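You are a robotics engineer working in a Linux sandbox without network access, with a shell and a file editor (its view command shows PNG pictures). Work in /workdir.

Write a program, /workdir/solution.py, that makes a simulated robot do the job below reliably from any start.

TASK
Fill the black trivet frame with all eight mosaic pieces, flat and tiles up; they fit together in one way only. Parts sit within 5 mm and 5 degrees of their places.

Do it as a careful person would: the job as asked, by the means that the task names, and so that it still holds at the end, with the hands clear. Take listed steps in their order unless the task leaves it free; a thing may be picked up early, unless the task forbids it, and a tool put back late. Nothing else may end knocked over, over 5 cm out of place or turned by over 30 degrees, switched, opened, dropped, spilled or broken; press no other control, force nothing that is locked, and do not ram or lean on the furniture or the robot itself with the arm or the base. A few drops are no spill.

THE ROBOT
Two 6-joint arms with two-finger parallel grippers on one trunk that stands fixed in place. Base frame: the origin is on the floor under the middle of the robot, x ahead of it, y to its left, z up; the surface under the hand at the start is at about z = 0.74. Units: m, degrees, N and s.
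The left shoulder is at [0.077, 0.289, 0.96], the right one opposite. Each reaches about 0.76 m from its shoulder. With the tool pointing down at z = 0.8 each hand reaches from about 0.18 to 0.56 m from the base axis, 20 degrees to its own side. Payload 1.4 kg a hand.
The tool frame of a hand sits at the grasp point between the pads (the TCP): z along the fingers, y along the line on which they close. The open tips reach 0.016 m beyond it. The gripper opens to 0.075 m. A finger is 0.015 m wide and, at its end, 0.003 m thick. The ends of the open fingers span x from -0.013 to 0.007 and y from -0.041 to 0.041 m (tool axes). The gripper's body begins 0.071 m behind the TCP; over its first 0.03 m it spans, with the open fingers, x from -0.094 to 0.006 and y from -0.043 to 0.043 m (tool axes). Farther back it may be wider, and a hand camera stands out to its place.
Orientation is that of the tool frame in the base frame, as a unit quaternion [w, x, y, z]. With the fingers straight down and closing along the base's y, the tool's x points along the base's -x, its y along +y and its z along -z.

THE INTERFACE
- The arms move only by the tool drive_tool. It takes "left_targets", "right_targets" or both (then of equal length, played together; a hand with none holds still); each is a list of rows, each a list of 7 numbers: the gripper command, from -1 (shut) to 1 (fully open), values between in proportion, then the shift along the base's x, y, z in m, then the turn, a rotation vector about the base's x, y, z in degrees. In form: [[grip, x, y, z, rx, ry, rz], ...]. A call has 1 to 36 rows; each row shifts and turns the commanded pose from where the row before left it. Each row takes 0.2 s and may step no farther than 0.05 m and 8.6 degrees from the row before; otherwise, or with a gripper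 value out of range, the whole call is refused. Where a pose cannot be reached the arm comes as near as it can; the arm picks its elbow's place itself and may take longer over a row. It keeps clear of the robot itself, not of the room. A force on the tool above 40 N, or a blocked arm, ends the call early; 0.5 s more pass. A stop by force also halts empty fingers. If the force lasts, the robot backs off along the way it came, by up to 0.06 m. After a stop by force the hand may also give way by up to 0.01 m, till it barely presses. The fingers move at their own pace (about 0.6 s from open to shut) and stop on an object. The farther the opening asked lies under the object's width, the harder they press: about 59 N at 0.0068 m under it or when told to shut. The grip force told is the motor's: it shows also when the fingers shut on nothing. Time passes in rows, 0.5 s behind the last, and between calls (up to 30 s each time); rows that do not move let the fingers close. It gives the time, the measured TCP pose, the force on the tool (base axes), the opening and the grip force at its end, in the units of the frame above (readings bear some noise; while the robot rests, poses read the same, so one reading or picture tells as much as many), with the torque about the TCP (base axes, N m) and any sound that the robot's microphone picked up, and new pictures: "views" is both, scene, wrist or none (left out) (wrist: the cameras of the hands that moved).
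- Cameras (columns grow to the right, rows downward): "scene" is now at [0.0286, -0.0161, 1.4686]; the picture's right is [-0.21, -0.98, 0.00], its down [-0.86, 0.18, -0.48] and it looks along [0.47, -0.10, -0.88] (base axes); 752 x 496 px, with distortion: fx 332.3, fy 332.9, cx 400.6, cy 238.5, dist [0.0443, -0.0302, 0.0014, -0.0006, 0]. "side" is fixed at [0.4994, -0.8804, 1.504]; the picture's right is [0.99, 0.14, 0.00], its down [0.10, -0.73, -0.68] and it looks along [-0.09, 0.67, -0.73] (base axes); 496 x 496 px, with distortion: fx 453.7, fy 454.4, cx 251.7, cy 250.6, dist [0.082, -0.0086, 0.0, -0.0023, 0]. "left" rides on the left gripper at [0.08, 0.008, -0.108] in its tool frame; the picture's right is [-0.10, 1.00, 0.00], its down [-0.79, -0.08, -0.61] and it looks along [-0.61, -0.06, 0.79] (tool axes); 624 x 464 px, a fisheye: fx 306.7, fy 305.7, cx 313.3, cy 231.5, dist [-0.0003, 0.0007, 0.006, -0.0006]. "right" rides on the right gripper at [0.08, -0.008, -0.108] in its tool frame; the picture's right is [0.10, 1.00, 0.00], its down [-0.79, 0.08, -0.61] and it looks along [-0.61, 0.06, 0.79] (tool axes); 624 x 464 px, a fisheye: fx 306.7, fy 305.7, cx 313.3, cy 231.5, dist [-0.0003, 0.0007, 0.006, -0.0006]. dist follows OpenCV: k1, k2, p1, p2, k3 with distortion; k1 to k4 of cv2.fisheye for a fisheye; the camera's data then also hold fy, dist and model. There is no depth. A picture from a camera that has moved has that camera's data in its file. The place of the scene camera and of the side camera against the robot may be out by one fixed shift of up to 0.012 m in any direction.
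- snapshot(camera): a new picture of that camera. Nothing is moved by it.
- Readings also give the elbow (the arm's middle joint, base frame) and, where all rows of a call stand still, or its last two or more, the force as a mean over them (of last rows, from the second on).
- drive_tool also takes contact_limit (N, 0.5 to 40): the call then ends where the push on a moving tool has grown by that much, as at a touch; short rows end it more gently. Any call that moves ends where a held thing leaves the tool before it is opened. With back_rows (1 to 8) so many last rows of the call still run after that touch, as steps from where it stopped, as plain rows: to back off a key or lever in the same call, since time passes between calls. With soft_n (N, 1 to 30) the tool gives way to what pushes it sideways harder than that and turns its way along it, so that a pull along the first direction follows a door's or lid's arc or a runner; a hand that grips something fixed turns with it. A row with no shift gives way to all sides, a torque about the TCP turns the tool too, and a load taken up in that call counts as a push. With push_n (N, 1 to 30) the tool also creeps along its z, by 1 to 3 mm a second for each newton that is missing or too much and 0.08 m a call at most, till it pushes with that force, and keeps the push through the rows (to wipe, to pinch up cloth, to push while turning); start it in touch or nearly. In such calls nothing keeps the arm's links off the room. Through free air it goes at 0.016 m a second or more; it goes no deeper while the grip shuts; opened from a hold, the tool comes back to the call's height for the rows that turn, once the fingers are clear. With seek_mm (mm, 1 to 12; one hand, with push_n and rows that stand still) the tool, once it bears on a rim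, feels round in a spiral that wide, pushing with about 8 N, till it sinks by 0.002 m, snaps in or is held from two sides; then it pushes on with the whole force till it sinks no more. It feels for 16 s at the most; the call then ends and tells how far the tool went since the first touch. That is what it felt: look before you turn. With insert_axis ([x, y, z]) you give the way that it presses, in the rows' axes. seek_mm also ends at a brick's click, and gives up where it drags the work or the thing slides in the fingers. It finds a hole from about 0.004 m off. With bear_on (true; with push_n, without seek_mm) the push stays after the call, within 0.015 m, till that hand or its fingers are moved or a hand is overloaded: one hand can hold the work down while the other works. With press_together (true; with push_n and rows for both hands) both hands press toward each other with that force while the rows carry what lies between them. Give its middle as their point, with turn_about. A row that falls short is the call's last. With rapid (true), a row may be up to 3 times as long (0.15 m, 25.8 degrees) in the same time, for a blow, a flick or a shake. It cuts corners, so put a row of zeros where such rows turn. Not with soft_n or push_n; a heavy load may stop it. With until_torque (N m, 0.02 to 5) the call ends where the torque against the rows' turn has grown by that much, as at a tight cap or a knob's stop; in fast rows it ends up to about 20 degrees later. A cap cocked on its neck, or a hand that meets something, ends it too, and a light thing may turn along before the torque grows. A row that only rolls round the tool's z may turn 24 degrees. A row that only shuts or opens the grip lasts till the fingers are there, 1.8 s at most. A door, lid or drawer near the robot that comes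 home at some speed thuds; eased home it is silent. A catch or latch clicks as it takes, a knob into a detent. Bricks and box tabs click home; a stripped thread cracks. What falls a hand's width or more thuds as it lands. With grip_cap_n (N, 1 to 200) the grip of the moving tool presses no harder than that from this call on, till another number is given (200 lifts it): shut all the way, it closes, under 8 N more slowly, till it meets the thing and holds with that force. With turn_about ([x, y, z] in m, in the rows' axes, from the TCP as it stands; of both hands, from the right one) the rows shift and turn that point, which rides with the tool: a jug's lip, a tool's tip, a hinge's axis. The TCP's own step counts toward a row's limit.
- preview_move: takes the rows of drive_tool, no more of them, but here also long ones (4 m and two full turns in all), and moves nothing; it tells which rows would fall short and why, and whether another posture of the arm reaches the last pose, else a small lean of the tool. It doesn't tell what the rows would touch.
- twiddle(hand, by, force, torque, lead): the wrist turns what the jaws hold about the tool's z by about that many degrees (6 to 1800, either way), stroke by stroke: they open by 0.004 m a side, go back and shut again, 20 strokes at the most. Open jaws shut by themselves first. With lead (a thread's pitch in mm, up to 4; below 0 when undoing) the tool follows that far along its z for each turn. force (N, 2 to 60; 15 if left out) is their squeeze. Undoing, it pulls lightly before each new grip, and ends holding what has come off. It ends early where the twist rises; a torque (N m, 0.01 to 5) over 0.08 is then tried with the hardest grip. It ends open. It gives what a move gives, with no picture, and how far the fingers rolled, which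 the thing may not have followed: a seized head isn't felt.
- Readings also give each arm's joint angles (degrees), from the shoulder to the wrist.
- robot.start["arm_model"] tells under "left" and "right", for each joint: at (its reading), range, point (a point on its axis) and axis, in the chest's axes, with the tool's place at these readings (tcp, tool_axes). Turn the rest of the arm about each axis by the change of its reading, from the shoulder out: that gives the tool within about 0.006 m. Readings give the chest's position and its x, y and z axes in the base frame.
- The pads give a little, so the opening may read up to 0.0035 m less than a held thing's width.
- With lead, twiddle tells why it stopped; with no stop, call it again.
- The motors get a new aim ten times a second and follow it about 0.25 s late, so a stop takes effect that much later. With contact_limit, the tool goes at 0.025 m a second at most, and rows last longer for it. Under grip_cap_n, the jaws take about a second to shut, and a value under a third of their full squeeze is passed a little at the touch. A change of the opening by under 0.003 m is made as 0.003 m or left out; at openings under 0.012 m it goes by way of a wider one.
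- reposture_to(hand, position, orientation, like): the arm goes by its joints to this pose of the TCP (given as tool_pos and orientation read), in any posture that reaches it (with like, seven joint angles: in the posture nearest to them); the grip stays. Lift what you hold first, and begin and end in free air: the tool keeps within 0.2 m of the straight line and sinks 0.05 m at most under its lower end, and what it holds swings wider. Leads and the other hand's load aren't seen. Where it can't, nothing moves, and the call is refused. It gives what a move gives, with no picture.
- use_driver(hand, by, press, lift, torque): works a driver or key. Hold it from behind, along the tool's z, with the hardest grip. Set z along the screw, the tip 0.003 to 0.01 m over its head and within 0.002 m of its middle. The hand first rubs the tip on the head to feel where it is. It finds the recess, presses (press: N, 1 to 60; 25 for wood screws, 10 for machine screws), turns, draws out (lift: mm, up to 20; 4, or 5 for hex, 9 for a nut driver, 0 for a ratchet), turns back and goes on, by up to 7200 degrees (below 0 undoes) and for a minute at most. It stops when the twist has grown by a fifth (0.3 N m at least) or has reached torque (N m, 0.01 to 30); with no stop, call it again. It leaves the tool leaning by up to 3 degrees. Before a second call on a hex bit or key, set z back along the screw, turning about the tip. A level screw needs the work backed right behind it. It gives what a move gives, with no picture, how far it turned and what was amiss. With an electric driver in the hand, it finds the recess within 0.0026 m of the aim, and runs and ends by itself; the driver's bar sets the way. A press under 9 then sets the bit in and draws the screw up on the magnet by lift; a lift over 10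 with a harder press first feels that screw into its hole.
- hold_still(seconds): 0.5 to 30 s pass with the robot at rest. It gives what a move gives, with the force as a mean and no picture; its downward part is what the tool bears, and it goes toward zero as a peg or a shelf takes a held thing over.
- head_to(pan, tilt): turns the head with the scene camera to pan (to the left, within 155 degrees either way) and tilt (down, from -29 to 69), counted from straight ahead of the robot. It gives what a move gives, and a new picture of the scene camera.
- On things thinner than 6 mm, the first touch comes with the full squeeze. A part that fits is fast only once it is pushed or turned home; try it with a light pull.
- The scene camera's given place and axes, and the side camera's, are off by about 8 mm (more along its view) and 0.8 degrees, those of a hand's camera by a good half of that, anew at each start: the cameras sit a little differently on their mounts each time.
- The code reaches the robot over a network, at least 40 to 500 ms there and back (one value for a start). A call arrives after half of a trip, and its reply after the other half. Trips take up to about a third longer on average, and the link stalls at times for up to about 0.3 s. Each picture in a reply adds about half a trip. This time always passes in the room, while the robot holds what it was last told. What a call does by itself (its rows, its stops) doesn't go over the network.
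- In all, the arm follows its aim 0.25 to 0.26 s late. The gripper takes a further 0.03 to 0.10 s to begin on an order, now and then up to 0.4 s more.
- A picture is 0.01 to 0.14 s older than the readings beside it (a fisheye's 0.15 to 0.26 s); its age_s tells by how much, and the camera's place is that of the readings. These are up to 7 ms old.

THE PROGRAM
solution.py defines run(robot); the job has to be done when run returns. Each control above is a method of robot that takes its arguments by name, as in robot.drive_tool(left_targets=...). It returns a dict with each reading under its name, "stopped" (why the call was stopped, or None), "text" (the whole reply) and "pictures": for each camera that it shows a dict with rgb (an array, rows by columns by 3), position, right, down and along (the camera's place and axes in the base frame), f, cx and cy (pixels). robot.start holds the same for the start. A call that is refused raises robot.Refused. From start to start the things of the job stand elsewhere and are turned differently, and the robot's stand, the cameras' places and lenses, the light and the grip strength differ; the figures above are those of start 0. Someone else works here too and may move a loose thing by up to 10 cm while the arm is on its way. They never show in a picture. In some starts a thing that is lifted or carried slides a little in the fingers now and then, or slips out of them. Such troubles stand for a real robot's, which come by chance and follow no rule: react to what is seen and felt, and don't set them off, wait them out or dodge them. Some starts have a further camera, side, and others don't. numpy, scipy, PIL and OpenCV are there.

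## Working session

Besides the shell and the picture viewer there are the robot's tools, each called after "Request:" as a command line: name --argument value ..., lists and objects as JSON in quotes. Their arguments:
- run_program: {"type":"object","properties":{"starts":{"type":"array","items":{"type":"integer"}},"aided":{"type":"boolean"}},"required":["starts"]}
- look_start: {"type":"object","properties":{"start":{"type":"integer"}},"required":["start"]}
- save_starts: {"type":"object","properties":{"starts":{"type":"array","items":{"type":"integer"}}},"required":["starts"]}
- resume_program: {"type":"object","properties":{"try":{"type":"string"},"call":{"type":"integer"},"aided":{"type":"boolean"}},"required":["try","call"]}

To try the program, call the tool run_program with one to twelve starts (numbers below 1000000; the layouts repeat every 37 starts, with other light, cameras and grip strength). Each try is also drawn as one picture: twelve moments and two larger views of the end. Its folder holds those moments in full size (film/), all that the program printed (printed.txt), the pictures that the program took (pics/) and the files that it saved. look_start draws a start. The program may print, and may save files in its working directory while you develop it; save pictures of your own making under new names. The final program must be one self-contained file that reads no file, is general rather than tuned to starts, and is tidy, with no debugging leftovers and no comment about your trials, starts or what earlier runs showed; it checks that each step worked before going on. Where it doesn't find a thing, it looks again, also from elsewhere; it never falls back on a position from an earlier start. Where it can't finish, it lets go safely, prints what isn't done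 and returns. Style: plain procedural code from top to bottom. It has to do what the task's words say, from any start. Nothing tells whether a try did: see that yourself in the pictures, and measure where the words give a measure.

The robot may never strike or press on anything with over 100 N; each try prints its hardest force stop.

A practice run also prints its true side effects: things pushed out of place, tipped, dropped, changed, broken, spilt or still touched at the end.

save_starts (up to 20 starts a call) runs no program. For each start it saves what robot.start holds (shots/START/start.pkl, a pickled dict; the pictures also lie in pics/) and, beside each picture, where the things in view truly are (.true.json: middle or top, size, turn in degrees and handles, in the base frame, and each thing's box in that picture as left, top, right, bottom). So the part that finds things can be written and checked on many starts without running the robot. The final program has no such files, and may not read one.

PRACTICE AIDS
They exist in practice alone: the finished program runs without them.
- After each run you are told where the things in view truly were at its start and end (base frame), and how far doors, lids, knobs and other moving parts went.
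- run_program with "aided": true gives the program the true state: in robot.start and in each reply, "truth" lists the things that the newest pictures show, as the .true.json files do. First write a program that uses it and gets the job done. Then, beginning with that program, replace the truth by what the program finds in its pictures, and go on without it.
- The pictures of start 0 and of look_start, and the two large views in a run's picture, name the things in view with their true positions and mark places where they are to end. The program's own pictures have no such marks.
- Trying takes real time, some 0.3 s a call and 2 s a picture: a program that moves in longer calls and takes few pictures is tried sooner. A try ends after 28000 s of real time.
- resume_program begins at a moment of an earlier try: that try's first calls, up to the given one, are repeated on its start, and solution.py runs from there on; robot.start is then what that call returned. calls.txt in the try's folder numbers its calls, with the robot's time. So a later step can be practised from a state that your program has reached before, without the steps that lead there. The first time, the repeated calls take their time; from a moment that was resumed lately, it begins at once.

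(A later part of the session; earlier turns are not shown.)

```bash
cd /workdir; ls; ls dev; wc -l dev/*.py
```

```text
dev
pics
runs
shots
solution.py
start0
__pycache__
act.py
arm.py
cam.py
col.py
dbg.py
ex.py
grip.py
he.py
hook.py
layouts.pkl
m1.jpg
mont.py
orders.py
plan.py
t1.py
t2.py
t3.py
t4.py
t5.py
t6.py
t7.py
t8.py
tr.py
vis.py
vis_old.py
z.png
   26 dev/act.py
  337 dev/arm.py
   26 dev/cam.py
   42 dev/col.py
   12 dev/dbg.py
   30 dev/ex.py
   21 dev/grip.py
   67 dev/he.py
   28 dev/hook.py
   13 dev/mont.py
   18 dev/orders.py
  146 dev/plan.py
   20 dev/t1.py
   23 dev/t2.py
   44 dev/t3.py
   17 dev/t4.py
   16 dev/t5.py
   28 dev/t6.py
   41 dev/t7.py
   12 dev/t8.py
   18 dev/tr.py
  407 dev/vis.py
  395 dev/vis_old.py
 1787 total
```

```bash
cd /workdir; cat dev/vis.py
```

```text
import cv2
import numpy as np
from scipy.spatial.transform import Rotation

# ---------------------------------------------------------------- the mosaic

TILING = ["red    red    red    grey   grey   grey",
          "red    yellow yellow grey   teal   grey",
          "red    yellow orange orange teal   teal",
          "blue   orange orange teal   teal   green",
          "blue   orange white  green  green  green",
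          "blue   blue   white  white  white  green"]
TINT = {"red": (0.89, -0.11), "yellow": (0.17, -0.96), "orange": (0.49, -0.73), "blue": (-0.49, 0.45),
        "teal": (-0.94, 0.03), "green": (-0.42, -0.55), "grey": (-0.07, 0.05), "white": (0.0, 0.0)}
TABLE_TINT = np.array([-0.08, -0.11])
PIECES = list(TINT)
TABLE_Z = 0.74
PITCH, TILE_HALF, PIECE_HALF, PIECE_H, BASE_H = 0.026, 0.0114, 0.0125, 0.016, 0.013
TILE_TOP, FOOT, LESSER, OUTLINE, BRINK = range(5)
FRAME_HALF, POCKET_HALF, FRAME_H, FLOOR_H = 0.0864, 0.0785, 0.015, 0.008
AXES = np.array([[1.0, 0, 0], [0, 1, 0], [-1, 0, 0], [0, -1, 0]])
UP = np.array([0.0, 0, 1])

SOLVED = {n: np.array([[(2.5 - r) * PITCH, (2.5 - c) * PITCH, 0.0] for r, row in enumerate(TILING)
                       for c, word in enumerate(row.split()) if word == n]) for n in PIECES}
HOME = {n: (c.min(0) + c.max(0)) / 2 for n, c in SOLVED.items()}
CELLS = {n: SOLVED[n] - HOME[n] for n in PIECES}


# ---------------------------------------------------------------- poses

def turn(vector):
    return Rotation.from_rotvec(vector).as_matrix()


def turn_of(rotation):
    return Rotation.from_matrix(rotation).as_rotvec()


def pose(position, rotation=np.eye(3)):
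    result = np.eye(4)
    result[:3, :3], result[:3, 3] = rotation, position
    return result


def flat(position, yaw):
    return pose(position, turn(UP * yaw))


def yaw_of(t):
    return np.arctan2(t[1, 0] - t[0, 1], t[0, 0] + t[1, 1])


def tilt_of(t):
    return np.degrees(np.arccos(np.clip(t[2, 2], -1, 1)))


def wrap(angle):
    return (angle + np.pi) % (2 * np.pi) - np.pi


def inverse(t):
    return pose(-t[:3, :3].T @ t[:3, 3], t[:3, :3].T)


def apply(t, points):
    return points @ t[:3, :3].T + t[:3, 3]


def nudged(t, step):
    """The pose shifted by step[:3] and turned about its own origin by step[3:]."""
    return pose(t[:3, 3] + step[:3], turn(step[3:]) @ t[:3, :3])


def gap(a, b):
    """The step that nudges pose b onto pose a."""
    return np.r_[a[:3, 3] - b[:3, 3], turn_of(a[:3, :3] @ b[:3, :3].T)]


def ramp(x, low, high):
    return np.clip((x - low) / (high - low), 0, 1)


# ---------------------------------------------------------------- pictures

def camera_pose(picture):
    axes = np.stack([picture["right"], picture["down"], picture["along"]], 1)
    return pose(picture["position"], Rotation.from_matrix(axes).as_matrix())


def project(view, points):
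    """Pixels of points given in the camera's frame."""
    x, y, z = points[..., 0], points[..., 1], points[..., 2]
    k = view["dist"]
    if view["model"] == "fisheye":
        r = np.hypot(x, y) + 1e-12
        a = np.arctan2(r, z)
        a2 = a * a
        scale = a * (1 + a2 * (k[0] + a2 * (k[1] + a2 * (k[2] + a2 * k[3])))) / r
        u, v = x * scale, y * scale
    else:
        z = np.maximum(z, 1e-3)
        x, y = x / z, y / z
        r2 = np.minimum(x * x + y * y, 2.5)
        scale = 1 + r2 * (k[0] + r2 * (k[1] + r2 * k[4]))
        u = x * scale + 2 * k[2] * x * y + k[3] * (r2 + 2 * x * x)
        v = y * scale + k[2] * (r2 + 2 * y * y) + 2 * k[3] * x * y
    return np.stack([view["f"] * u + view["cx"], view["fy"] * v + view["cy"]], -1)


def sample(image, pixels, outside=0.0):
    """The image's values at these pixels, interpolated."""
    count = pixels[..., 0].size
    grid = np.zeros((count // 1024 + 1, 1024, 2), np.float32)
    grid.reshape(-1, 2)[:count] = pixels.reshape(-1, 2)
    values = cv2.remap(image, grid, None, cv2.INTER_LINEAR, borderValue=outside)
    return values.reshape(-1, *image.shape[2:])[:count].reshape(pixels.shape[:-1] + image.shape[2:])


def make_view(picture, hidden=None):
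    """A picture with its colours measured against those of the table top."""
    view = dict(picture)
    smooth = cv2.GaussianBlur(picture["rgb"].astype(np.float32), (0, 0), 0.7)
    logs = np.log(cv2.GaussianBlur(smooth, (0, 0), 0.8) + 8)
    tint = np.stack([logs[..., 0] - logs[..., 1], logs[..., 2] - logs[..., 1]], -1)
    light = logs.mean(-1)
    rows, columns = np.indices(light.shape)
    clear = np.ones(light.shape, np.uint8)
    if picture["model"] == "fisheye":
        clear[np.hypot(columns - picture["cx"], rows - picture["cy"]) > 325] = 0
    if hidden is not None:
        clear[hidden > 0] = 0
    clear = cv2.erode(clear, np.ones((5, 5)), borderValue=0).astype(np.float32)
    green = -tint.sum(-1)
    table = (clear > 0) & (green > 0.1) & (green < 0.45) & (np.abs(tint[..., 0] + 0.06) < 0.2) & (light > 3.8)
    base = np.median(tint[table], 0) if table.any() else TABLE_TINT
    tint = tint - base + TABLE_TINT
    table = ramp(np.linalg.norm(tint - TABLE_TINT, axis=-1), 0.11, 0.05).astype(np.float32) * clear
    level = np.median(light[table > 0.5]) if table.max() > 0.5 else np.median(light)
    weight = cv2.blur(table, (61, 61))
    local = (cv2.blur(table * (light - level), (61, 61))) / (weight + 0.03)
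    view.update(smooth=smooth, tint=tint.astype(np.float32), light=light - level - local, table=table, clear=clear)
    return view


def likeness(view, name):
    """How well each pixel suits the colour of this thing, from 0 to 1."""
    tint, light = view["tint"], view["light"]
    strength = np.linalg.norm(tint, axis=-1)
    if name == "frame":
        result = ramp(strength, 0.16, 0.1) * ramp(light, -0.25, -0.5) * (1 - view["table"])
    elif name == "white":
        result = ramp(strength, 0.11, 0.06) * ramp(light, 0.05, 0.3)
    elif name == "grey":
        result = ramp(np.linalg.norm(tint - TINT[name], axis=-1), 0.085, 0.04) * ramp(light, -0.75, -0.45)
    else:
        aim = np.array(TINT[name]) / np.linalg.norm(TINT[name])
        least = 0.2 if name == "green" else 0.13
        result = ramp(tint @ aim / (strength + 1e-6), 0.95, 0.985) * ramp(strength, least, least + 0.12)
    return (result * view["clear"]).astype(np.float32)


# ---------------------------------------------------------------- finding things

def probes(name, eye):
    """Points in a thing's own frame that should show its colour, and points around it that should not."""
    if name == "frame":
        points, _, outward, kinds = frame_edges(eye)
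        points, outward = points[kinds == OUTLINE][::2], outward[kinds == OUTLINE][::2]
        return points - 0.004 * outward, points + 0.005 * outward
    cells = CELLS[name]
    corners = 0.006 * (AXES + np.roll(AXES, 1, 0))
    inside = (cells[:, None] + corners).reshape(-1, 3)
    outside = np.array([c + 0.0185 * a for c in cells for a in AXES if not has_cell(name, c + PITCH * a)])
    return inside + PIECE_H * UP, outside + PIECE_H * UP


def match(view, camera, things, pivot, reach, yaws, step):
    """Shifts and turns a group of things in the plane of the pose pivot till their colours fit: (score, things)."""
    line = np.arange(-round(reach / step), round(reach / step) + 1) * step
    shifts = np.stack([*np.meshgrid(line, line), np.zeros((len(line), len(line)))], -1).reshape(-1, 1, 3)
    scores, weights = np.zeros((2, len(yaws), len(shifts)))
    for name, place in things.items():
        like = likeness(view, name)
        around = view["table"] if name == "frame" else view["clear"] - like
        inside, outside = probes(name, apply(inverse(place), camera[:3, 3]))
        points, n = apply(inverse(pivot) @ place, np.r_[inside, outside]), len(inside)
        for k, yaw in enumerate(yaws):
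            pixels = project(view, apply(inverse(camera) @ pivot, shifts + points @ turn(UP * yaw).T))
            seen = sample(view["clear"], pixels)
            own = sample(like, pixels[:, :n]).sum(1)
            other = (sample(around, pixels[:, n:]).sum(1) + 0.5) / (seen[:, n:].sum(1) + 1)
            scores[k] += own * other
            weights[k] += seen[:, :n].sum(1) + 0.1 * n
    scores = scores / weights - 0.02 * (np.linalg.norm(shifts[:, 0], axis=1) / max(reach, 0.02)) ** 2
    k, i = np.unravel_index(scores.argmax(), scores.shape)
    moved = pivot @ flat(shifts[i, 0], yaws[k]) @ inverse(pivot)
    return scores[k, i], {n: moved @ t for n, t in things.items()}


def has_cell(name, point):
    return np.linalg.norm(CELLS[name] - point, axis=1).min() < 0.001


def piece_edges(name):
    """Points on the level edges of a piece's tiles and base: (points, directions, outward normals, kinds)."""
    edges = []
    for cell in CELLS[name]:
        for outward, along in zip(AXES, np.roll(AXES, 1, 0)):
            lines = [(TILE_HALF, PIECE_H, TILE_TOP), (TILE_HALF, BASE_H, LESSER)]
            if not has_cell(name, cell + PITCH * outward):
                lines += [(PIECE_HALF, BASE_H, LESSER), (PIECE_HALF, 0.0, FOOT)]
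            edges += [(cell + half * outward + spot * along + height * UP, along, outward, kind)
                      for half, height, kind in lines for spot in (-0.007, 0, 0.007)]
    return tuple(np.array(column) for column in zip(*edges))


def frame_edges(eye):
    """The same for the frame's outline and for the other top edges of its walls, as seen from eye."""
    edges = []
    for outward, along in zip(AXES, np.roll(AXES, 1, 0)):
        lines = [(FRAME_HALF, FRAME_H, 1, OUTLINE)]
        if eye @ outward > FRAME_HALF:
            lines = [(FRAME_HALF, 0.0, 1, OUTLINE), (FRAME_HALF, FRAME_H, 1, BRINK)]
        if eye @ outward < POCKET_HALF - 0.25 * eye[2]:
            lines.append((POCKET_HALF, FRAME_H, -1, BRINK))
        edges += [(half * outward + spot * along + height * UP, along, sign * outward, kind)
                  for half, height, sign, kind in lines for spot in np.linspace(-1, 1, 24) * (half - 0.005)]
    return tuple(np.array(column) for column in zip(*edges))


def boxes_of(name, tiles=False):
    """A thing as boxes in its own frame: (middles, half sizes)."""
    if name == "frame":
        wall = (FRAME_HALF - POCKET_HALF) / 2
        across = np.abs(AXES) * wall + np.abs(np.roll(AXES, 1, 0)) * FRAME_HALF
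        return AXES * (POCKET_HALF + wall) + UP * FRAME_H / 2, across + UP * FRAME_H / 2
    sizes = [(PIECE_HALF, BASE_H), (TILE_HALF, PIECE_H)] if tiles else [(PIECE_HALF, PIECE_H)]
    boxes = [(cell + UP * height / 2, [half, half, height / 2]) for half, height in sizes for cell in CELLS[name]]
    return tuple(np.array(column) for column in zip(*boxes))


def covered(points, eye, things):
    """Which of the points these things hide from the eye."""
    result = np.zeros(len(points), bool)
    for name, place in things.items():
        middles, halves = boxes_of(name, tiles=True)
        start = apply(inverse(place), points)[:, None]
        ray = apply(inverse(place), eye) - start + 1e-12
        low, high = (middles - halves - start) / ray, (middles + halves - start) / ray
        enter, leave = np.minimum(low, high).max(-1), np.maximum(low, high).min(-1)
        result |= ((enter < leave) & (leave > 0) & (enter < 1)).any(1)
    return result


def edges_across(view, pixels, normals, span, kinds):
    """The picture's edges along each normal within span pixels: their offsets and their strengths from 0 to 1."""
    steps = np.arange(-np.ceil(span) - 1, np.ceil(span) + 1.1, 0.5)
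    sideways = normals[:, ::-1] * [1, -1]
    line = pixels[:, None] + normals[:, None] * steps[:, None]
    colours = sum(sample(view["smooth"], line + s * sideways[:, None]) for s in (-2.6, -1.3, 0, 1.3, 2.6)) / 5
    change = colours[:, 2:] - colours[:, :-2]
    slope = np.linalg.norm(change, axis=-1)
    slope[kinds == OUTLINE] = np.maximum(change[kinds == OUTLINE] @ np.float32([0.3, 1.0, 0.1]), 0)
    slope[kinds == BRINK] = np.maximum(-0.8 * change[kinds == BRINK].sum(-1), 0)
    left, middle, right = slope[:, :-2], slope[:, 1:-1], slope[:, 2:]
    offsets = steps[2:-2] + 0.25 * np.clip((left - right) / np.minimum(left - 2 * middle + right, -1e-6), -1, 1)
    half = np.where(kinds == OUTLINE, 20.0, 7.0)[:, None]
    return offsets, (middle >= left) * (middle > right) * (middle > 2.5) * middle ** 2 / (middle ** 2 + half ** 2)


def linearise(view, camera, points, tangents, outward):
    """Pixels of edge points, the edges' normals in the picture, and pixels along these per metre that a point moves."""
    local = apply(inverse(camera), points)
    pixels = project(view, local)
    jacobian = (project(view, local[:, None] + 1e-5 * camera[:3, :3]) - pixels[:, None]) / 1e-5
    normals = np.einsum("ni,nij->nj", tangents, jacobian)[:, ::-1] * [1, -1]
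    normals /= np.linalg.norm(normals, axis=1, keepdims=True)
    gain = np.einsum("nij,nj->ni", jacobian, normals)
    sign = np.sign((gain * outward).sum(1))[:, None]
    return pixels, normals * sign, gain * sign


def edge_step(rows, offsets, strengths, stiffness, pull, widths):
    """The step that brings the model's edges onto the nearest in the picture, held by springs to the pull."""
    step = np.zeros(len(pull))
    for width in widths:
        weights = strengths * np.exp(-0.5 * ((offsets - (rows @ step)[:, None]) / width) ** 2)
        total = weights.sum(1) + 1e-9
        trust = total / (total + 0.2) / max(width, 1.0) ** 2
        step = np.linalg.solve(rows.T * trust @ rows + np.diag(stiffness),
                               rows.T @ (trust * (weights * offsets).sum(1) / total) + stiffness * pull)
    return step


def agreement(offsets, strengths):
    """For each edge point, how closely a clear edge of the picture lies on it, from 0 to 1."""
    return (ramp(strengths, 0.1, 0.4) * ramp(np.abs(offsets), 1.2, 0.6)).max(1)


def fit(view, camera, things, slack, others=None, widths=(5, 3, 2, 1.2, 0.7), debug=None):
    """Moves the camera and the things till their edges lie on the picture's.

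    slack gives, for each of them, how far it may be off (shifts and turns in base axes). Returns the camera,
    the things, and for each thing the number of main edge points in view and the share of them that fit."""
    names = list(things)
    poses = [camera] + [things[n] for n in names]
    priors = list(poses)
    stiffness = 1 / np.concatenate([slack["camera"]] + [slack[n] for n in names]) ** 2
    quality = {n: (0, 0.0) for n in names}
    for width in (*widths, widths[-1]):
        eye = poses[0][:3, 3]
        placed = {**(others or {}), **dict(zip(names, poses[1:]))}
        parts = []
        for i, name in enumerate(names, 1):
            place = poses[i]
            points, tangents, outward, kinds = (frame_edges(apply(inverse(place), eye)) if name == "frame"
                                                else PIECE_EDGES[name])
            points, tangents, outward = apply(place, points), tangents @ place[:3, :3].T, outward @ place[:3, :3].T
            pixels, normals, gain = linearise(view, poses[0], points, tangents, outward)
            good = (sample(view["clear"], pixels) > 0.99) & ((gain * outward).sum(1) > 200)
            near = {n: t for n, t in placed.items() if np.linalg.norm((t - place)[:3, 3]) < 0.16}
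            good[good] = ~covered((points + 0.0002 * (outward + place[:3, 2]))[good], eye, near)
            near.pop(name)
            good[good] = ~covered((points + 0.002 * outward * (kinds == OUTLINE)[:, None])[good], eye, near)
            main = np.isin(kinds[good], (TILE_TOP, OUTLINE))
            if not main.any():
                continue
            offsets, strengths = edges_across(view, pixels[good], normals[good], 2.5 * width + 1, kinds[good])
            quality[name] = (int(main.sum()), float(agreement(offsets, strengths)[main].mean()))
            if debug is not None:
                debug[name] = (pixels[good], normals[good], offsets, strengths, kinds[good], np.flatnonzero(good), gain[good])
            rows = np.zeros((good.sum(), 6 * len(poses)))
            rows[:, :6] = -np.c_[gain, np.cross(points - eye, gain)][good]
            rows[:, 6 * i:6 * i + 6] = np.c_[gain, np.cross(points - place[:3, 3], gain)][good]
            parts.append((rows, offsets, strengths))
        if not parts:
            break
        pull = np.concatenate([gap(a, b) for a, b in zip(priors, poses)])
        step = edge_step(*map(np.concatenate, zip(*parts)), stiffness, pull, [width] * 5)
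        poses = [nudged(t, s) for t, s in zip(poses, step.reshape(-1, 6))]
    return poses[0], dict(zip(names, poses[1:])), quality


PIECE_EDGES = {n: piece_edges(n) for n in PIECES}


def search(view, camera, name, zone, level=TABLE_Z):
    """Looks for a thing lying on the table in a zone (x from, to, y from, to): candidates (score, pose), best first."""
    xs, ys = np.arange(zone[0], zone[1], 0.004), np.arange(zone[2], zone[3], 0.004)
    grid = np.stack([*np.meshgrid(xs, ys, indexing="ij"), np.full((len(xs), len(ys)), level + PIECE_H)], -1)
    like = sample(likeness(view, name), project(view, apply(inverse(camera), grid)))
    size = 12 if name == "frame" else 5
    blob = cv2.GaussianBlur(like, (0, 0), size) - 1.5 * cv2.GaussianBlur(like, (0, 0), 2.2 * size)
    tops = np.argwhere((blob >= cv2.dilate(blob, np.ones((11, 11)))) & (blob > 0.01))
    found = []
    for i, j in sorted(tops, key=lambda t: -blob[t[0], t[1]])[:5]:
        yaws = np.radians(np.arange(-45, 45, 5) if name == "frame" else np.arange(0, 360, 10))
        place = pose([xs[i], ys[j], level])
        place = match(view, camera, {name: place}, place, 0.024, yaws, 0.004)[1][name]
        score, best = match(view, camera, {name: place}, place, 0.004, np.radians(np.arange(-6, 7, 2)), 0.001)
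        found.append((score, best[name]))
    return sorted(found, key=lambda f: -f[0])


# ---------------------------------------------------------------- the hand's own outline

FINGER_TIP = np.array([0.0056, 0.0026, 0.0161])
FINGER_OUTSIDE = np.array([[0.0056, 0.0033, 0.0152], [0.0056, 0.0081, -0.0114], [0.0056, 0.0234, -0.0476],
                           [0.0056, 0.0242, -0.0645]])
FINGER_INSIDE = np.array([[-0.0086, 0.0004, 0.0132], [-0.0236, 0.0008, -0.0039], [-0.0531, 0.0027, -0.0369]])
PALM = np.array([[0.0056, -0.065, -0.06], [0.0056, 0, -0.06], [0.0056, 0.065, -0.06], [0.0056, 0.07, -0.16],
                 [0.0056, -0.07, -0.16]])


def gripper_mask(picture, mount, width):
    """The part of a hand camera's picture that the gripper takes up."""
    mask = np.zeros(picture["rgb"].shape[:2], np.uint8)
    finger = np.r_[[[-0.07, 0.002, -0.058]], FINGER_INSIDE[::-1], [[-0.003, 0, 0.015], FINGER_TIP], FINGER_OUTSIDE]
    for outline in [PALM] + [(finger + [0, width / 2, 0]) * [1, side, 1] for side in (-1, 1)]:
        cv2.fillPoly(mask, [np.round(project(picture, apply(inverse(mount), outline))).astype(np.int32)], 1)
    return mask


def fit_mount(picture, mount, width):
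    """The hand camera's true pose in the tool frame, from the open fingers' outline, and the share of it that fits."""
    view = make_view(picture)
    parts = [(FINGER_TIP, [0, 1, 0], [0, 0, 1])] * 3
    for line, normal in ((FINGER_OUTSIDE, [0, 1, 0]), (FINGER_INSIDE, [0, -1, 0])):
        for a, b in zip(line[:-1], line[1:]):
            parts += [(a + t * (b - a), b - a, normal) for t in np.arange(0.1, 0.95, 0.004 / np.linalg.norm(b - a))]
    points, tangents, outward = np.array(parts, float).transpose(1, 0, 2)
    points, tangents, outward = (np.r_[v, v * [1, -1, 1]] for v in (points + [0, width / 2, 0], tangents, outward))
    line = np.arange(-0.0144, 0.0145, 0.0012)
    shifts = np.stack(np.meshgrid(line, line, line), -1).reshape(-1, 1, 3)
    normals = linearise(view, mount, points, tangents, outward)[1]
    pixels = project(view, apply(inverse(mount), points - shifts))
    contrast = np.linalg.norm(sample(view["smooth"], pixels + 2 * normals)
                              - sample(view["smooth"], pixels - 2 * normals), axis=-1)
    found = nudged(mount, np.r_[shifts[np.minimum(contrast, 50).mean(1).argmax(), 0], 0, 0, 0])
    stiffness = 1 / np.array([0.01] * 3 + [0.006] * 3) ** 2
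    for width in (2.0, 1.2, 0.7, 0.7):
        pixels, normals, gain = linearise(view, found, points, tangents, outward)
        offsets, strengths = edges_across(view, pixels, normals, 2.5 * width + 1, np.full(len(points), OUTLINE))
        rows = -np.c_[gain, np.cross(points - found[:3, 3], gain)]
        found = nudged(found, edge_step(rows, offsets, strengths, stiffness, gap(mount, found), [width] * 5))
    return found, agreement(offsets, strengths).mean()
```

```bash
cd /workdir; cat dev/arm.py
```

```text
from vis import *
import itertools
from types import SimpleNamespace
# ---------------------------------------------------------------- the arms

HANDS = ("left", "right")
WRIST_IN_TOOL = np.array([-0.044, 0.0, -0.1663])
WRIST_LINK = 0.074
DOWN = np.diag([-1.0, 1.0, -1.0])
OPEN_WIDTH = 0.075
TIP = np.array([0.0056, 0.0, 0.016])
CARRY_HEIGHT = 0.042
SWING_RADIUS = 0.42
TRIM = np.array([0.003, 0.003, 0.003, 0.01, 0.01, 0.01])


def tool_turn(yaw, lean):
    """The tool pointing down, its fingers leaning away from its camera by lean, heading for yaw."""
    return turn(UP * yaw) @ turn([0, -lean, 0]) @ DOWN


def heading(tools):
    return np.arctan2(-tools[..., 0, 1], tools[..., 1, 1])


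def read_tool(reply, hand):
    w, x, y, z = reply[hand + "_orientation"]
    return pose(reply[hand + "_tool_pos"], Rotation.from_quat([x, y, z, w]).as_matrix())


def make_arm(start, hand):
    """What is known of an arm: its links, where it is read and commanded, and how far it truly lies off."""
    points = np.array(start["arm_model"][hand]["point"]) + start["chest position"]
    read = read_tool(start, hand)
    return SimpleNamespace(
        hand=hand, side=1 if hand == "left" else -1, axis=points[0] * [1, 1, 0],
        shoulder=np.array([np.linalg.norm((points[1] - points[0])[:2]), points[1, 2]]),
        upper=np.linalg.norm(points[3] - points[1]), fore=np.linalg.norm(points[4] - points[3]),
        read=read, command=read, error=np.zeros(6), mount=inverse(read) @ camera_pose(start["pictures"][hand]),
        calibrated=False, opening=OPEN_WIDTH, width=start[hand + "_width"], sighted=np.eye(4), held=None, hold=None)


def bearing(arm, tools):
    """The direction in which the arm points when its tool has this pose."""
    wrist = tools[..., :3, 3] + tools[..., :3, :3] @ WRIST_IN_TOOL - arm.axis
    return np.arctan2(wrist[..., 1], wrist[..., 0])


def leeway(arm, tools):
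    """How far tool poses lie inside the arm's reach, in m (a degree of a joint counts as 2 mm)."""
    wrist = tools[..., :3, 3] + tools[..., :3, :3] @ WRIST_IN_TOOL - arm.axis
    radius = np.hypot(wrist[..., 0], wrist[..., 1])
    out = wrist * [1, 1, 0] / radius[..., None]
    x, z = tools[..., :3, 0], tools[..., :3, 2]
    lean = np.arctan2((z * out).sum(-1), -z[..., 2])
    swing = np.arcsin((z * np.cross(UP, out)).sum(-1))
    inward = -out * np.cos(lean)[..., None] - UP * np.sin(lean)[..., None]
    roll = np.arccos(np.clip((x * inward).sum(-1), -1, 1))
    ahead = radius - WRIST_LINK * np.sin(lean) - arm.shoulder[0]
    above = wrist[..., 2] + WRIST_LINK * np.cos(lean) - arm.shoulder[1]
    span = np.hypot(ahead, above)
    fold = np.arccos(np.clip((span ** 2 + arm.fore ** 2 - arm.upper ** 2) / (2 * span * arm.fore), -1, 1))
    pitch = 76 + np.degrees(np.arctan2(above, ahead) - fold - lean)
    angles = np.minimum.reduce([118 - np.degrees(roll), 88 - np.abs(pitch), 80 - np.degrees(np.abs(swing)),
                                100 - np.degrees(np.abs(bearing(arm, tools)))])
    return np.minimum.reduce([arm.upper + arm.fore - span, span - 0.13, 0.002 * angles])


def corrected(arm, tools, sign):
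    """Tool poses with the arm's error (true less read; it turns with the arm) added or taken off."""
    swing = turn(UP * np.reshape(bearing(arm, tools), (-1, 1)))
    result = tools.reshape(-1, 4, 4).copy()
    result[:, :3, :3] = turn(sign * swing @ arm.error[3:]) @ result[:, :3, :3]
    result[:, :3, 3] += sign * swing @ arm.error[:3]
    return result.reshape(tools.shape)


def true_tool(arm):
    return corrected(arm, arm.read, 1)


def as_read(arm, tools):
    """What the arm reads when its tool truly has these poses."""
    return corrected(arm, tools, -1)


def shifted(t, shift):
    return pose(t[:3, 3] + shift, t[:3, :3])


def outward(arm, tool):
    way = bearing(arm, tool)
    return np.array([np.cos(way), np.sin(way), 0])


def distance_from(arm, t):
    return np.linalg.norm((t[:3, 3] - arm.axis)[:2])


def drawn_in(arm, tool, margin=0.006):
    """The pose, brought toward the arm's base as far as it takes to reach it."""
    while leeway(arm, tool) < margin and distance_from(arm, tool) > 0.35:
        tool = shifted(tool, -0.002 * outward(arm, tool))
    return tool


# ---------------------------------------------------------------- moving

class Trouble(Exception):
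    """A step did not work out."""


def take_reply(job, reply):
    for arm in job.arms.values():
        arm.read, arm.width = read_tool(reply, arm.hand), reply[arm.hand + "_width"]
    job.reply = reply


def follow(job, arm, poses, **options):
    """Drives a hand through these commanded poses and lets it come to rest; tells whether it got to the last."""
    poses = list(poses) + [poses[-1]]
    while poses:
        batch, poses = poses[:36], poses[36:]
        steps = [gap(b, a) for a, b in zip([arm.command] + batch, batch)]
        grip = float(np.clip(2 * arm.opening / OPEN_WIDTH - 1, -1, 1))
        rows = [[grip, *s[:3].tolist(), *np.degrees(s[3:]).tolist()] for s in steps]
        reply = job.robot.drive_tool(**{arm.hand + "_targets": rows}, **options)
        take_reply(job, reply)
        if reply["stopped"] or "out of reach" in reply["text"]:
            arm.command = arm.read
            return False
        arm.command = batch[-1]
    return True


def path(arm, start, goal, pace):
    """Poses from start to goal, easing in and out, swinging about the arm's base and turning as the wrist allows."""
    ends, ways, rolls = [], [], []
    for tool in (start, goal):
        ways.append(np.arctan2(*(tool[:3, 3] - arm.axis)[[1, 0]]))
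        ends.append(flat([0, 0, 0], -ways[-1]) @ pose(-arm.axis) @ tool)
        rolls.append(wrap(heading(tool) - bearing(arm, tool)) + bearing(arm, tool) - ways[-1])
    swing, roll, shift = ways[1] - ways[0], rolls[1] - rolls[0], (ends[1] - ends[0])[:3, 3]
    rest = turn_of(turn(-UP * roll) @ ends[1][:3, :3] @ ends[0][:3, :3].T)
    length = np.hypot(np.linalg.norm(shift), swing * max(ends[0][0, 3], ends[1][0, 3]))
    count = int(1.5 * max(length / pace, np.degrees(abs(swing + roll) + np.linalg.norm(rest)) / 8)) + 1
    shares = np.arange(1, count + 1) / count
    return [flat(arm.axis, ways[0] + s * swing)
            @ pose(ends[0][:3, 3] + s * shift, turn(UP * roll * s) @ turn(rest * s) @ ends[0][:3, :3])
            for s in shares * shares * (3 - 2 * shares)]


def move(job, arm, goal, pace=0.015, **options):
    """Moves the tool to a commanded pose nearby."""
    return follow(job, arm, path(arm, arm.command, goal, pace), **options)


def lowest_point(arm, tool):
    if arm.held:
        return apply(tool @ arm.hold, CELLS[arm.held])[:, 2].min()
    return apply(tool, TIP)[2]


def travel(job, arm, goal):
    """Takes the tool truly to about this pose, above the things on the table and clear of those further back."""
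    goal = drawn_in(arm, as_read(arm, goal))
    level = TABLE_Z + (CARRY_HEIGHT if arm.held else 0.06)
    highs = [drawn_in(arm, shifted(t, UP * max(0, level - lowest_point(arm, corrected(arm, t, 1)))), 0.002)
             for t in (arm.command, goal)]
    inner = []
    if abs(bearing(arm, highs[0]) - bearing(arm, highs[1])) > 0.2:
        inner = [shifted(t, -outward(arm, t) * max(0, distance_from(arm, t) - SWING_RADIUS)) for t in highs]
    stops = [arm.command, highs[0], *inner, highs[1], goal]
    poses = [p for a, b in zip(stops, stops[1:]) if np.abs(gap(a, b)).max() > 1e-4
             for p in path(arm, a, b, 0.03 if arm.held else 0.045)]
    return follow(job, arm, poses or [goal])


def steer(job, arm, goal, across=0.0015, upright=0.001, tries=4, **options):
    """Brings the tool truly to a pose nearby, making up for friction by the readings; tells whether it got there."""
    aim = as_read(arm, goal)
    for _ in range(tries):
        free = move(job, arm, aim, pace=0.008, **options)
        miss = gap(goal, true_tool(arm))
        if np.linalg.norm(miss[:2]) < across and abs(miss[2]) < upright:
            return True
        if not free:
            break
        aim = nudged(as_read(arm, goal), np.clip(gap(aim, as_read(arm, goal)) + 0.7 * miss, -TRIM, TRIM))
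    return False


def set_opening(job, arm, opening):
    arm.opening = opening
    follow(job, arm, [arm.command])


def park(job, arm):
    """Lifts the hand and swings it out to its own side, out of the way and of the scene camera's view."""
    way = arm.side * np.radians(60)
    goal = pose(arm.axis + [0.28 * np.cos(way), 0.28 * np.sin(way), TABLE_Z + 0.17], tool_turn(way, 0))
    for _ in range(3):
        if np.linalg.norm(gap(goal, arm.read)[:3]) > 0.03:
            travel(job, arm, goal)


def call_on(job, arm):
    """Clears the way for this arm."""
    for other in job.arms.values():
        if other is not arm:
            park(job, other)


# ---------------------------------------------------------------- looking

ON_TABLE = np.array([0.02, 0.02, 1e-5, 1e-4, 1e-4, 0.2])
IN_POCKET = np.array([0.0015, 0.0015, 1e-5, 1e-4, 1e-4, 0.03])
ANYHOW = np.array([0.02, 0.02, 0.01, 0.1, 0.1, 0.2])
FIXED = np.full(6, 1e-6)


def hand_view(job, arm):
    take_reply(job, job.robot.snapshot(camera=arm.hand))
    picture = job.reply["pictures"][arm.hand]
    return make_view(picture, gripper_mask(picture, arm.mount, arm.width))


def see_held(arm, view):
    """Measures how the piece sits in the fingers, and masks it in the view; tells whether it was made out."""
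    name, camera = arm.held, arm.mount
    slack = {"camera": FIXED, name: np.array([0.002, 0.002, 0.002, 0.03, 0.04, 0.03])}
    _, found, quality = fit(view, camera, {name: arm.hold}, slack, widths=(2, 1.2, 0.7), debug=DEBUG)
    hold, (count, share) = found[name], quality[name]
    if share < 0.8:
        slack[name] = np.array([0.005, 0.003, 0.005, 0.05, 0.15, 0.05])
        for sink, pitch in itertools.product((0, 0.004), (0, -0.15, 0.15)):
            guess = pose(TIP, turn([0, pitch, 0])) @ pose(-TIP) @ shifted(arm.hold, -sink * arm.hold[:3, 2])
            score, guess = match(view, camera, {name: guess}, guess, 0.009, [0.0], 0.0015)
            _, found, quality = fit(view, camera, guess, slack, widths=(3, 2, 1.2, 0.7))
            if score > 0.25 and quality[name][1] > share + 0.06:
                hold, (count, share) = found[name], quality[name]
    LOG("held", name, "%d/%.2f" % (count, share), gap(hold, arm.hold) * UNITS)
    seen = count >= 10 and share > 0.55
    if seen:
        arm.hold = hold
    corners = np.array(list(itertools.product((-1, 1), repeat=3)))
    for middle, half in zip(*boxes_of(name)):
        pixels = project(view, apply(inverse(camera) @ arm.hold, middle + corners * (half + 0.0012)))
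        cv2.fillConvexPoly(view["clear"], cv2.convexHull(np.round(pixels).astype(np.int32)), 0)
    return seen


def look(job, arm, reach=0.012, view=None):
    """Updates the hand's true pose and the places of the things near it; returns the names of those made out."""
    DEBUG.clear()
    view = view or hand_view(job, arm)
    KEEP(job, arm, reach, view)
    seen = [arm.held] if arm.held and see_held(arm, view) else []
    tool = true_tool(arm)
    camera = tool @ arm.mount
    tray = {n: job.things[n] for n in ["frame"] + job.placed if n in job.things}
    loose = {n: t for n, t in job.things.items() if n not in tray and n != arm.held}
    yaws = np.radians(np.arange(-9, 10, 3) if reach < 0.03 else np.arange(-15, 16, 5))
    guesses = {}
    for name, place in loose.items():
        if np.linalg.norm(gap(place, tool)[:2]) < 0.22:
            span = reach if name in job.checked else max(reach, 0.03)
            score, guess = match(view, camera, {name: place}, place, span, yaws, max(span / 14, 0.0015))
            if score > 0.35:
                guesses.update(guess)
    options = [guesses]
    if tray and np.linalg.norm(gap(tray["frame"], tool)[:2]) < 0.3:
        span = reach if "frame" in job.checked else max(reach, 0.03)
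        score, guess = match(view, camera, tray, tray["frame"], span, yaws, max(span / 14, 0.0015))
        options = [{**guesses, **tray}] + [{**guesses, **guess}] * int(score > 0.2)
    moved = gap(arm.read, arm.sighted)
    doubt = min(1.0, np.linalg.norm(moved[:3]) / 0.3 + np.linalg.norm(moved[3:]) / 2)
    slack = {n: IN_POCKET if n in tray else ANYHOW if n in job.askew else ON_TABLE for n in job.things}
    slack["frame"] = ON_TABLE
    slack["camera"] = np.array([1e-5, 1e-5, 0.001 + 0.008 * doubt, 0.004 + 0.03 * doubt, 0.004 + 0.03 * doubt, 1e-5])
    best = (0, camera, {}, {})
    for things in options:
        for _ in range(2):
            held = dict(slack)
            if "frame" in things:
                held["frame"], held["camera"] = FIXED, np.maximum(slack["camera"], ON_TABLE)
            others = {n: t for n, t in {**tray, **loose}.items() if n not in things}
            marks = {}
            fitted, places, quality = fit(view, camera, things, held, others, debug=marks)
            good = [n for n, (count, share) in quality.items() if count >= 12 and share > 0.65]
            in_tray = np.array([quality[n] for n in things if n in tray] or [(0, 0)])
            if in_tray[:, 0].sum() >= 20 and in_tray.prod(1).sum() > 0.62 * in_tray[:, 0].sum():
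                good = [n for n in things if n in good or n in tray]
            else:
                good = [n for n in good if n not in tray]
            if len(good) == len(things):
                break
            things = {n: things[n] for n in good}
        worth = sum(quality[n][0] * (quality[n][1] - 0.5) for n in good)
        if worth > best[0]:
            best = (worth, fitted, {n: places[n] for n in good}, quality, marks)
    _, fitted, found, quality = best[:4]
    DEBUG.update(best[4] if found else {})
    LOG("look", " ".join("%s %d/%.2f" % (n, *quality[n]) for n in found), view=view)
    if found:
        update_map(job, arm, fitted @ inverse(arm.mount), found)
    return seen + list(found)


def update_map(job, arm, tool, found):
    """Enters what a picture showed: the map is laid so that the hand stands where it is read."""
    swing = np.median([gap(job.things[n], t)[5] for n, t in found.items()])
    swing = np.clip(swing + gap(tool, arm.read)[5], -0.1, 0.1) - gap(tool, arm.read)[5]
    laid = flat(arm.read[:3, 3] * [1, 1, 0], swing) @ pose(-tool[:3, 3] * [1, 1, 0])
    found = {n: laid @ t for n, t in found.items()}
    arm.error = (gap(laid @ tool, arm.read).reshape(2, 3) @ turn(UP * bearing(arm, arm.read))).ravel()
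    arm.sighted = arm.read
    anchors = [n for n in found if n in job.checked] or list(found)
    shift = np.median([gap(found[n], job.things[n])[:3] for n in anchors], 0) * [1, 1, 0]
    job.things = {n: found.get(n, shifted(t, shift)) for n, t in job.things.items()}
    job.ground_origin = job.ground_origin + shift[:2]
    job.checked |= set(found)


def calibrate(job, arm):
    """Finds where the hand's camera truly sits."""
    picture = job.robot.snapshot(camera=arm.hand)["pictures"][arm.hand]
    mount, share = fit_mount(picture, inverse(arm.read) @ camera_pose(picture), arm.width)
    LOG("mount", arm.hand, gap(mount, arm.mount) * UNITS, "%.2f" % share)
    if share > 0.55:
        arm.mount, arm.calibrated = mount, True


DEBUG = {}
UNITS = np.array([1e3, 1e3, 1e3, 57.3, 57.3, 57.3])
def LOG(*a, **k): pass
def KEEP(*a, **k): pass
```

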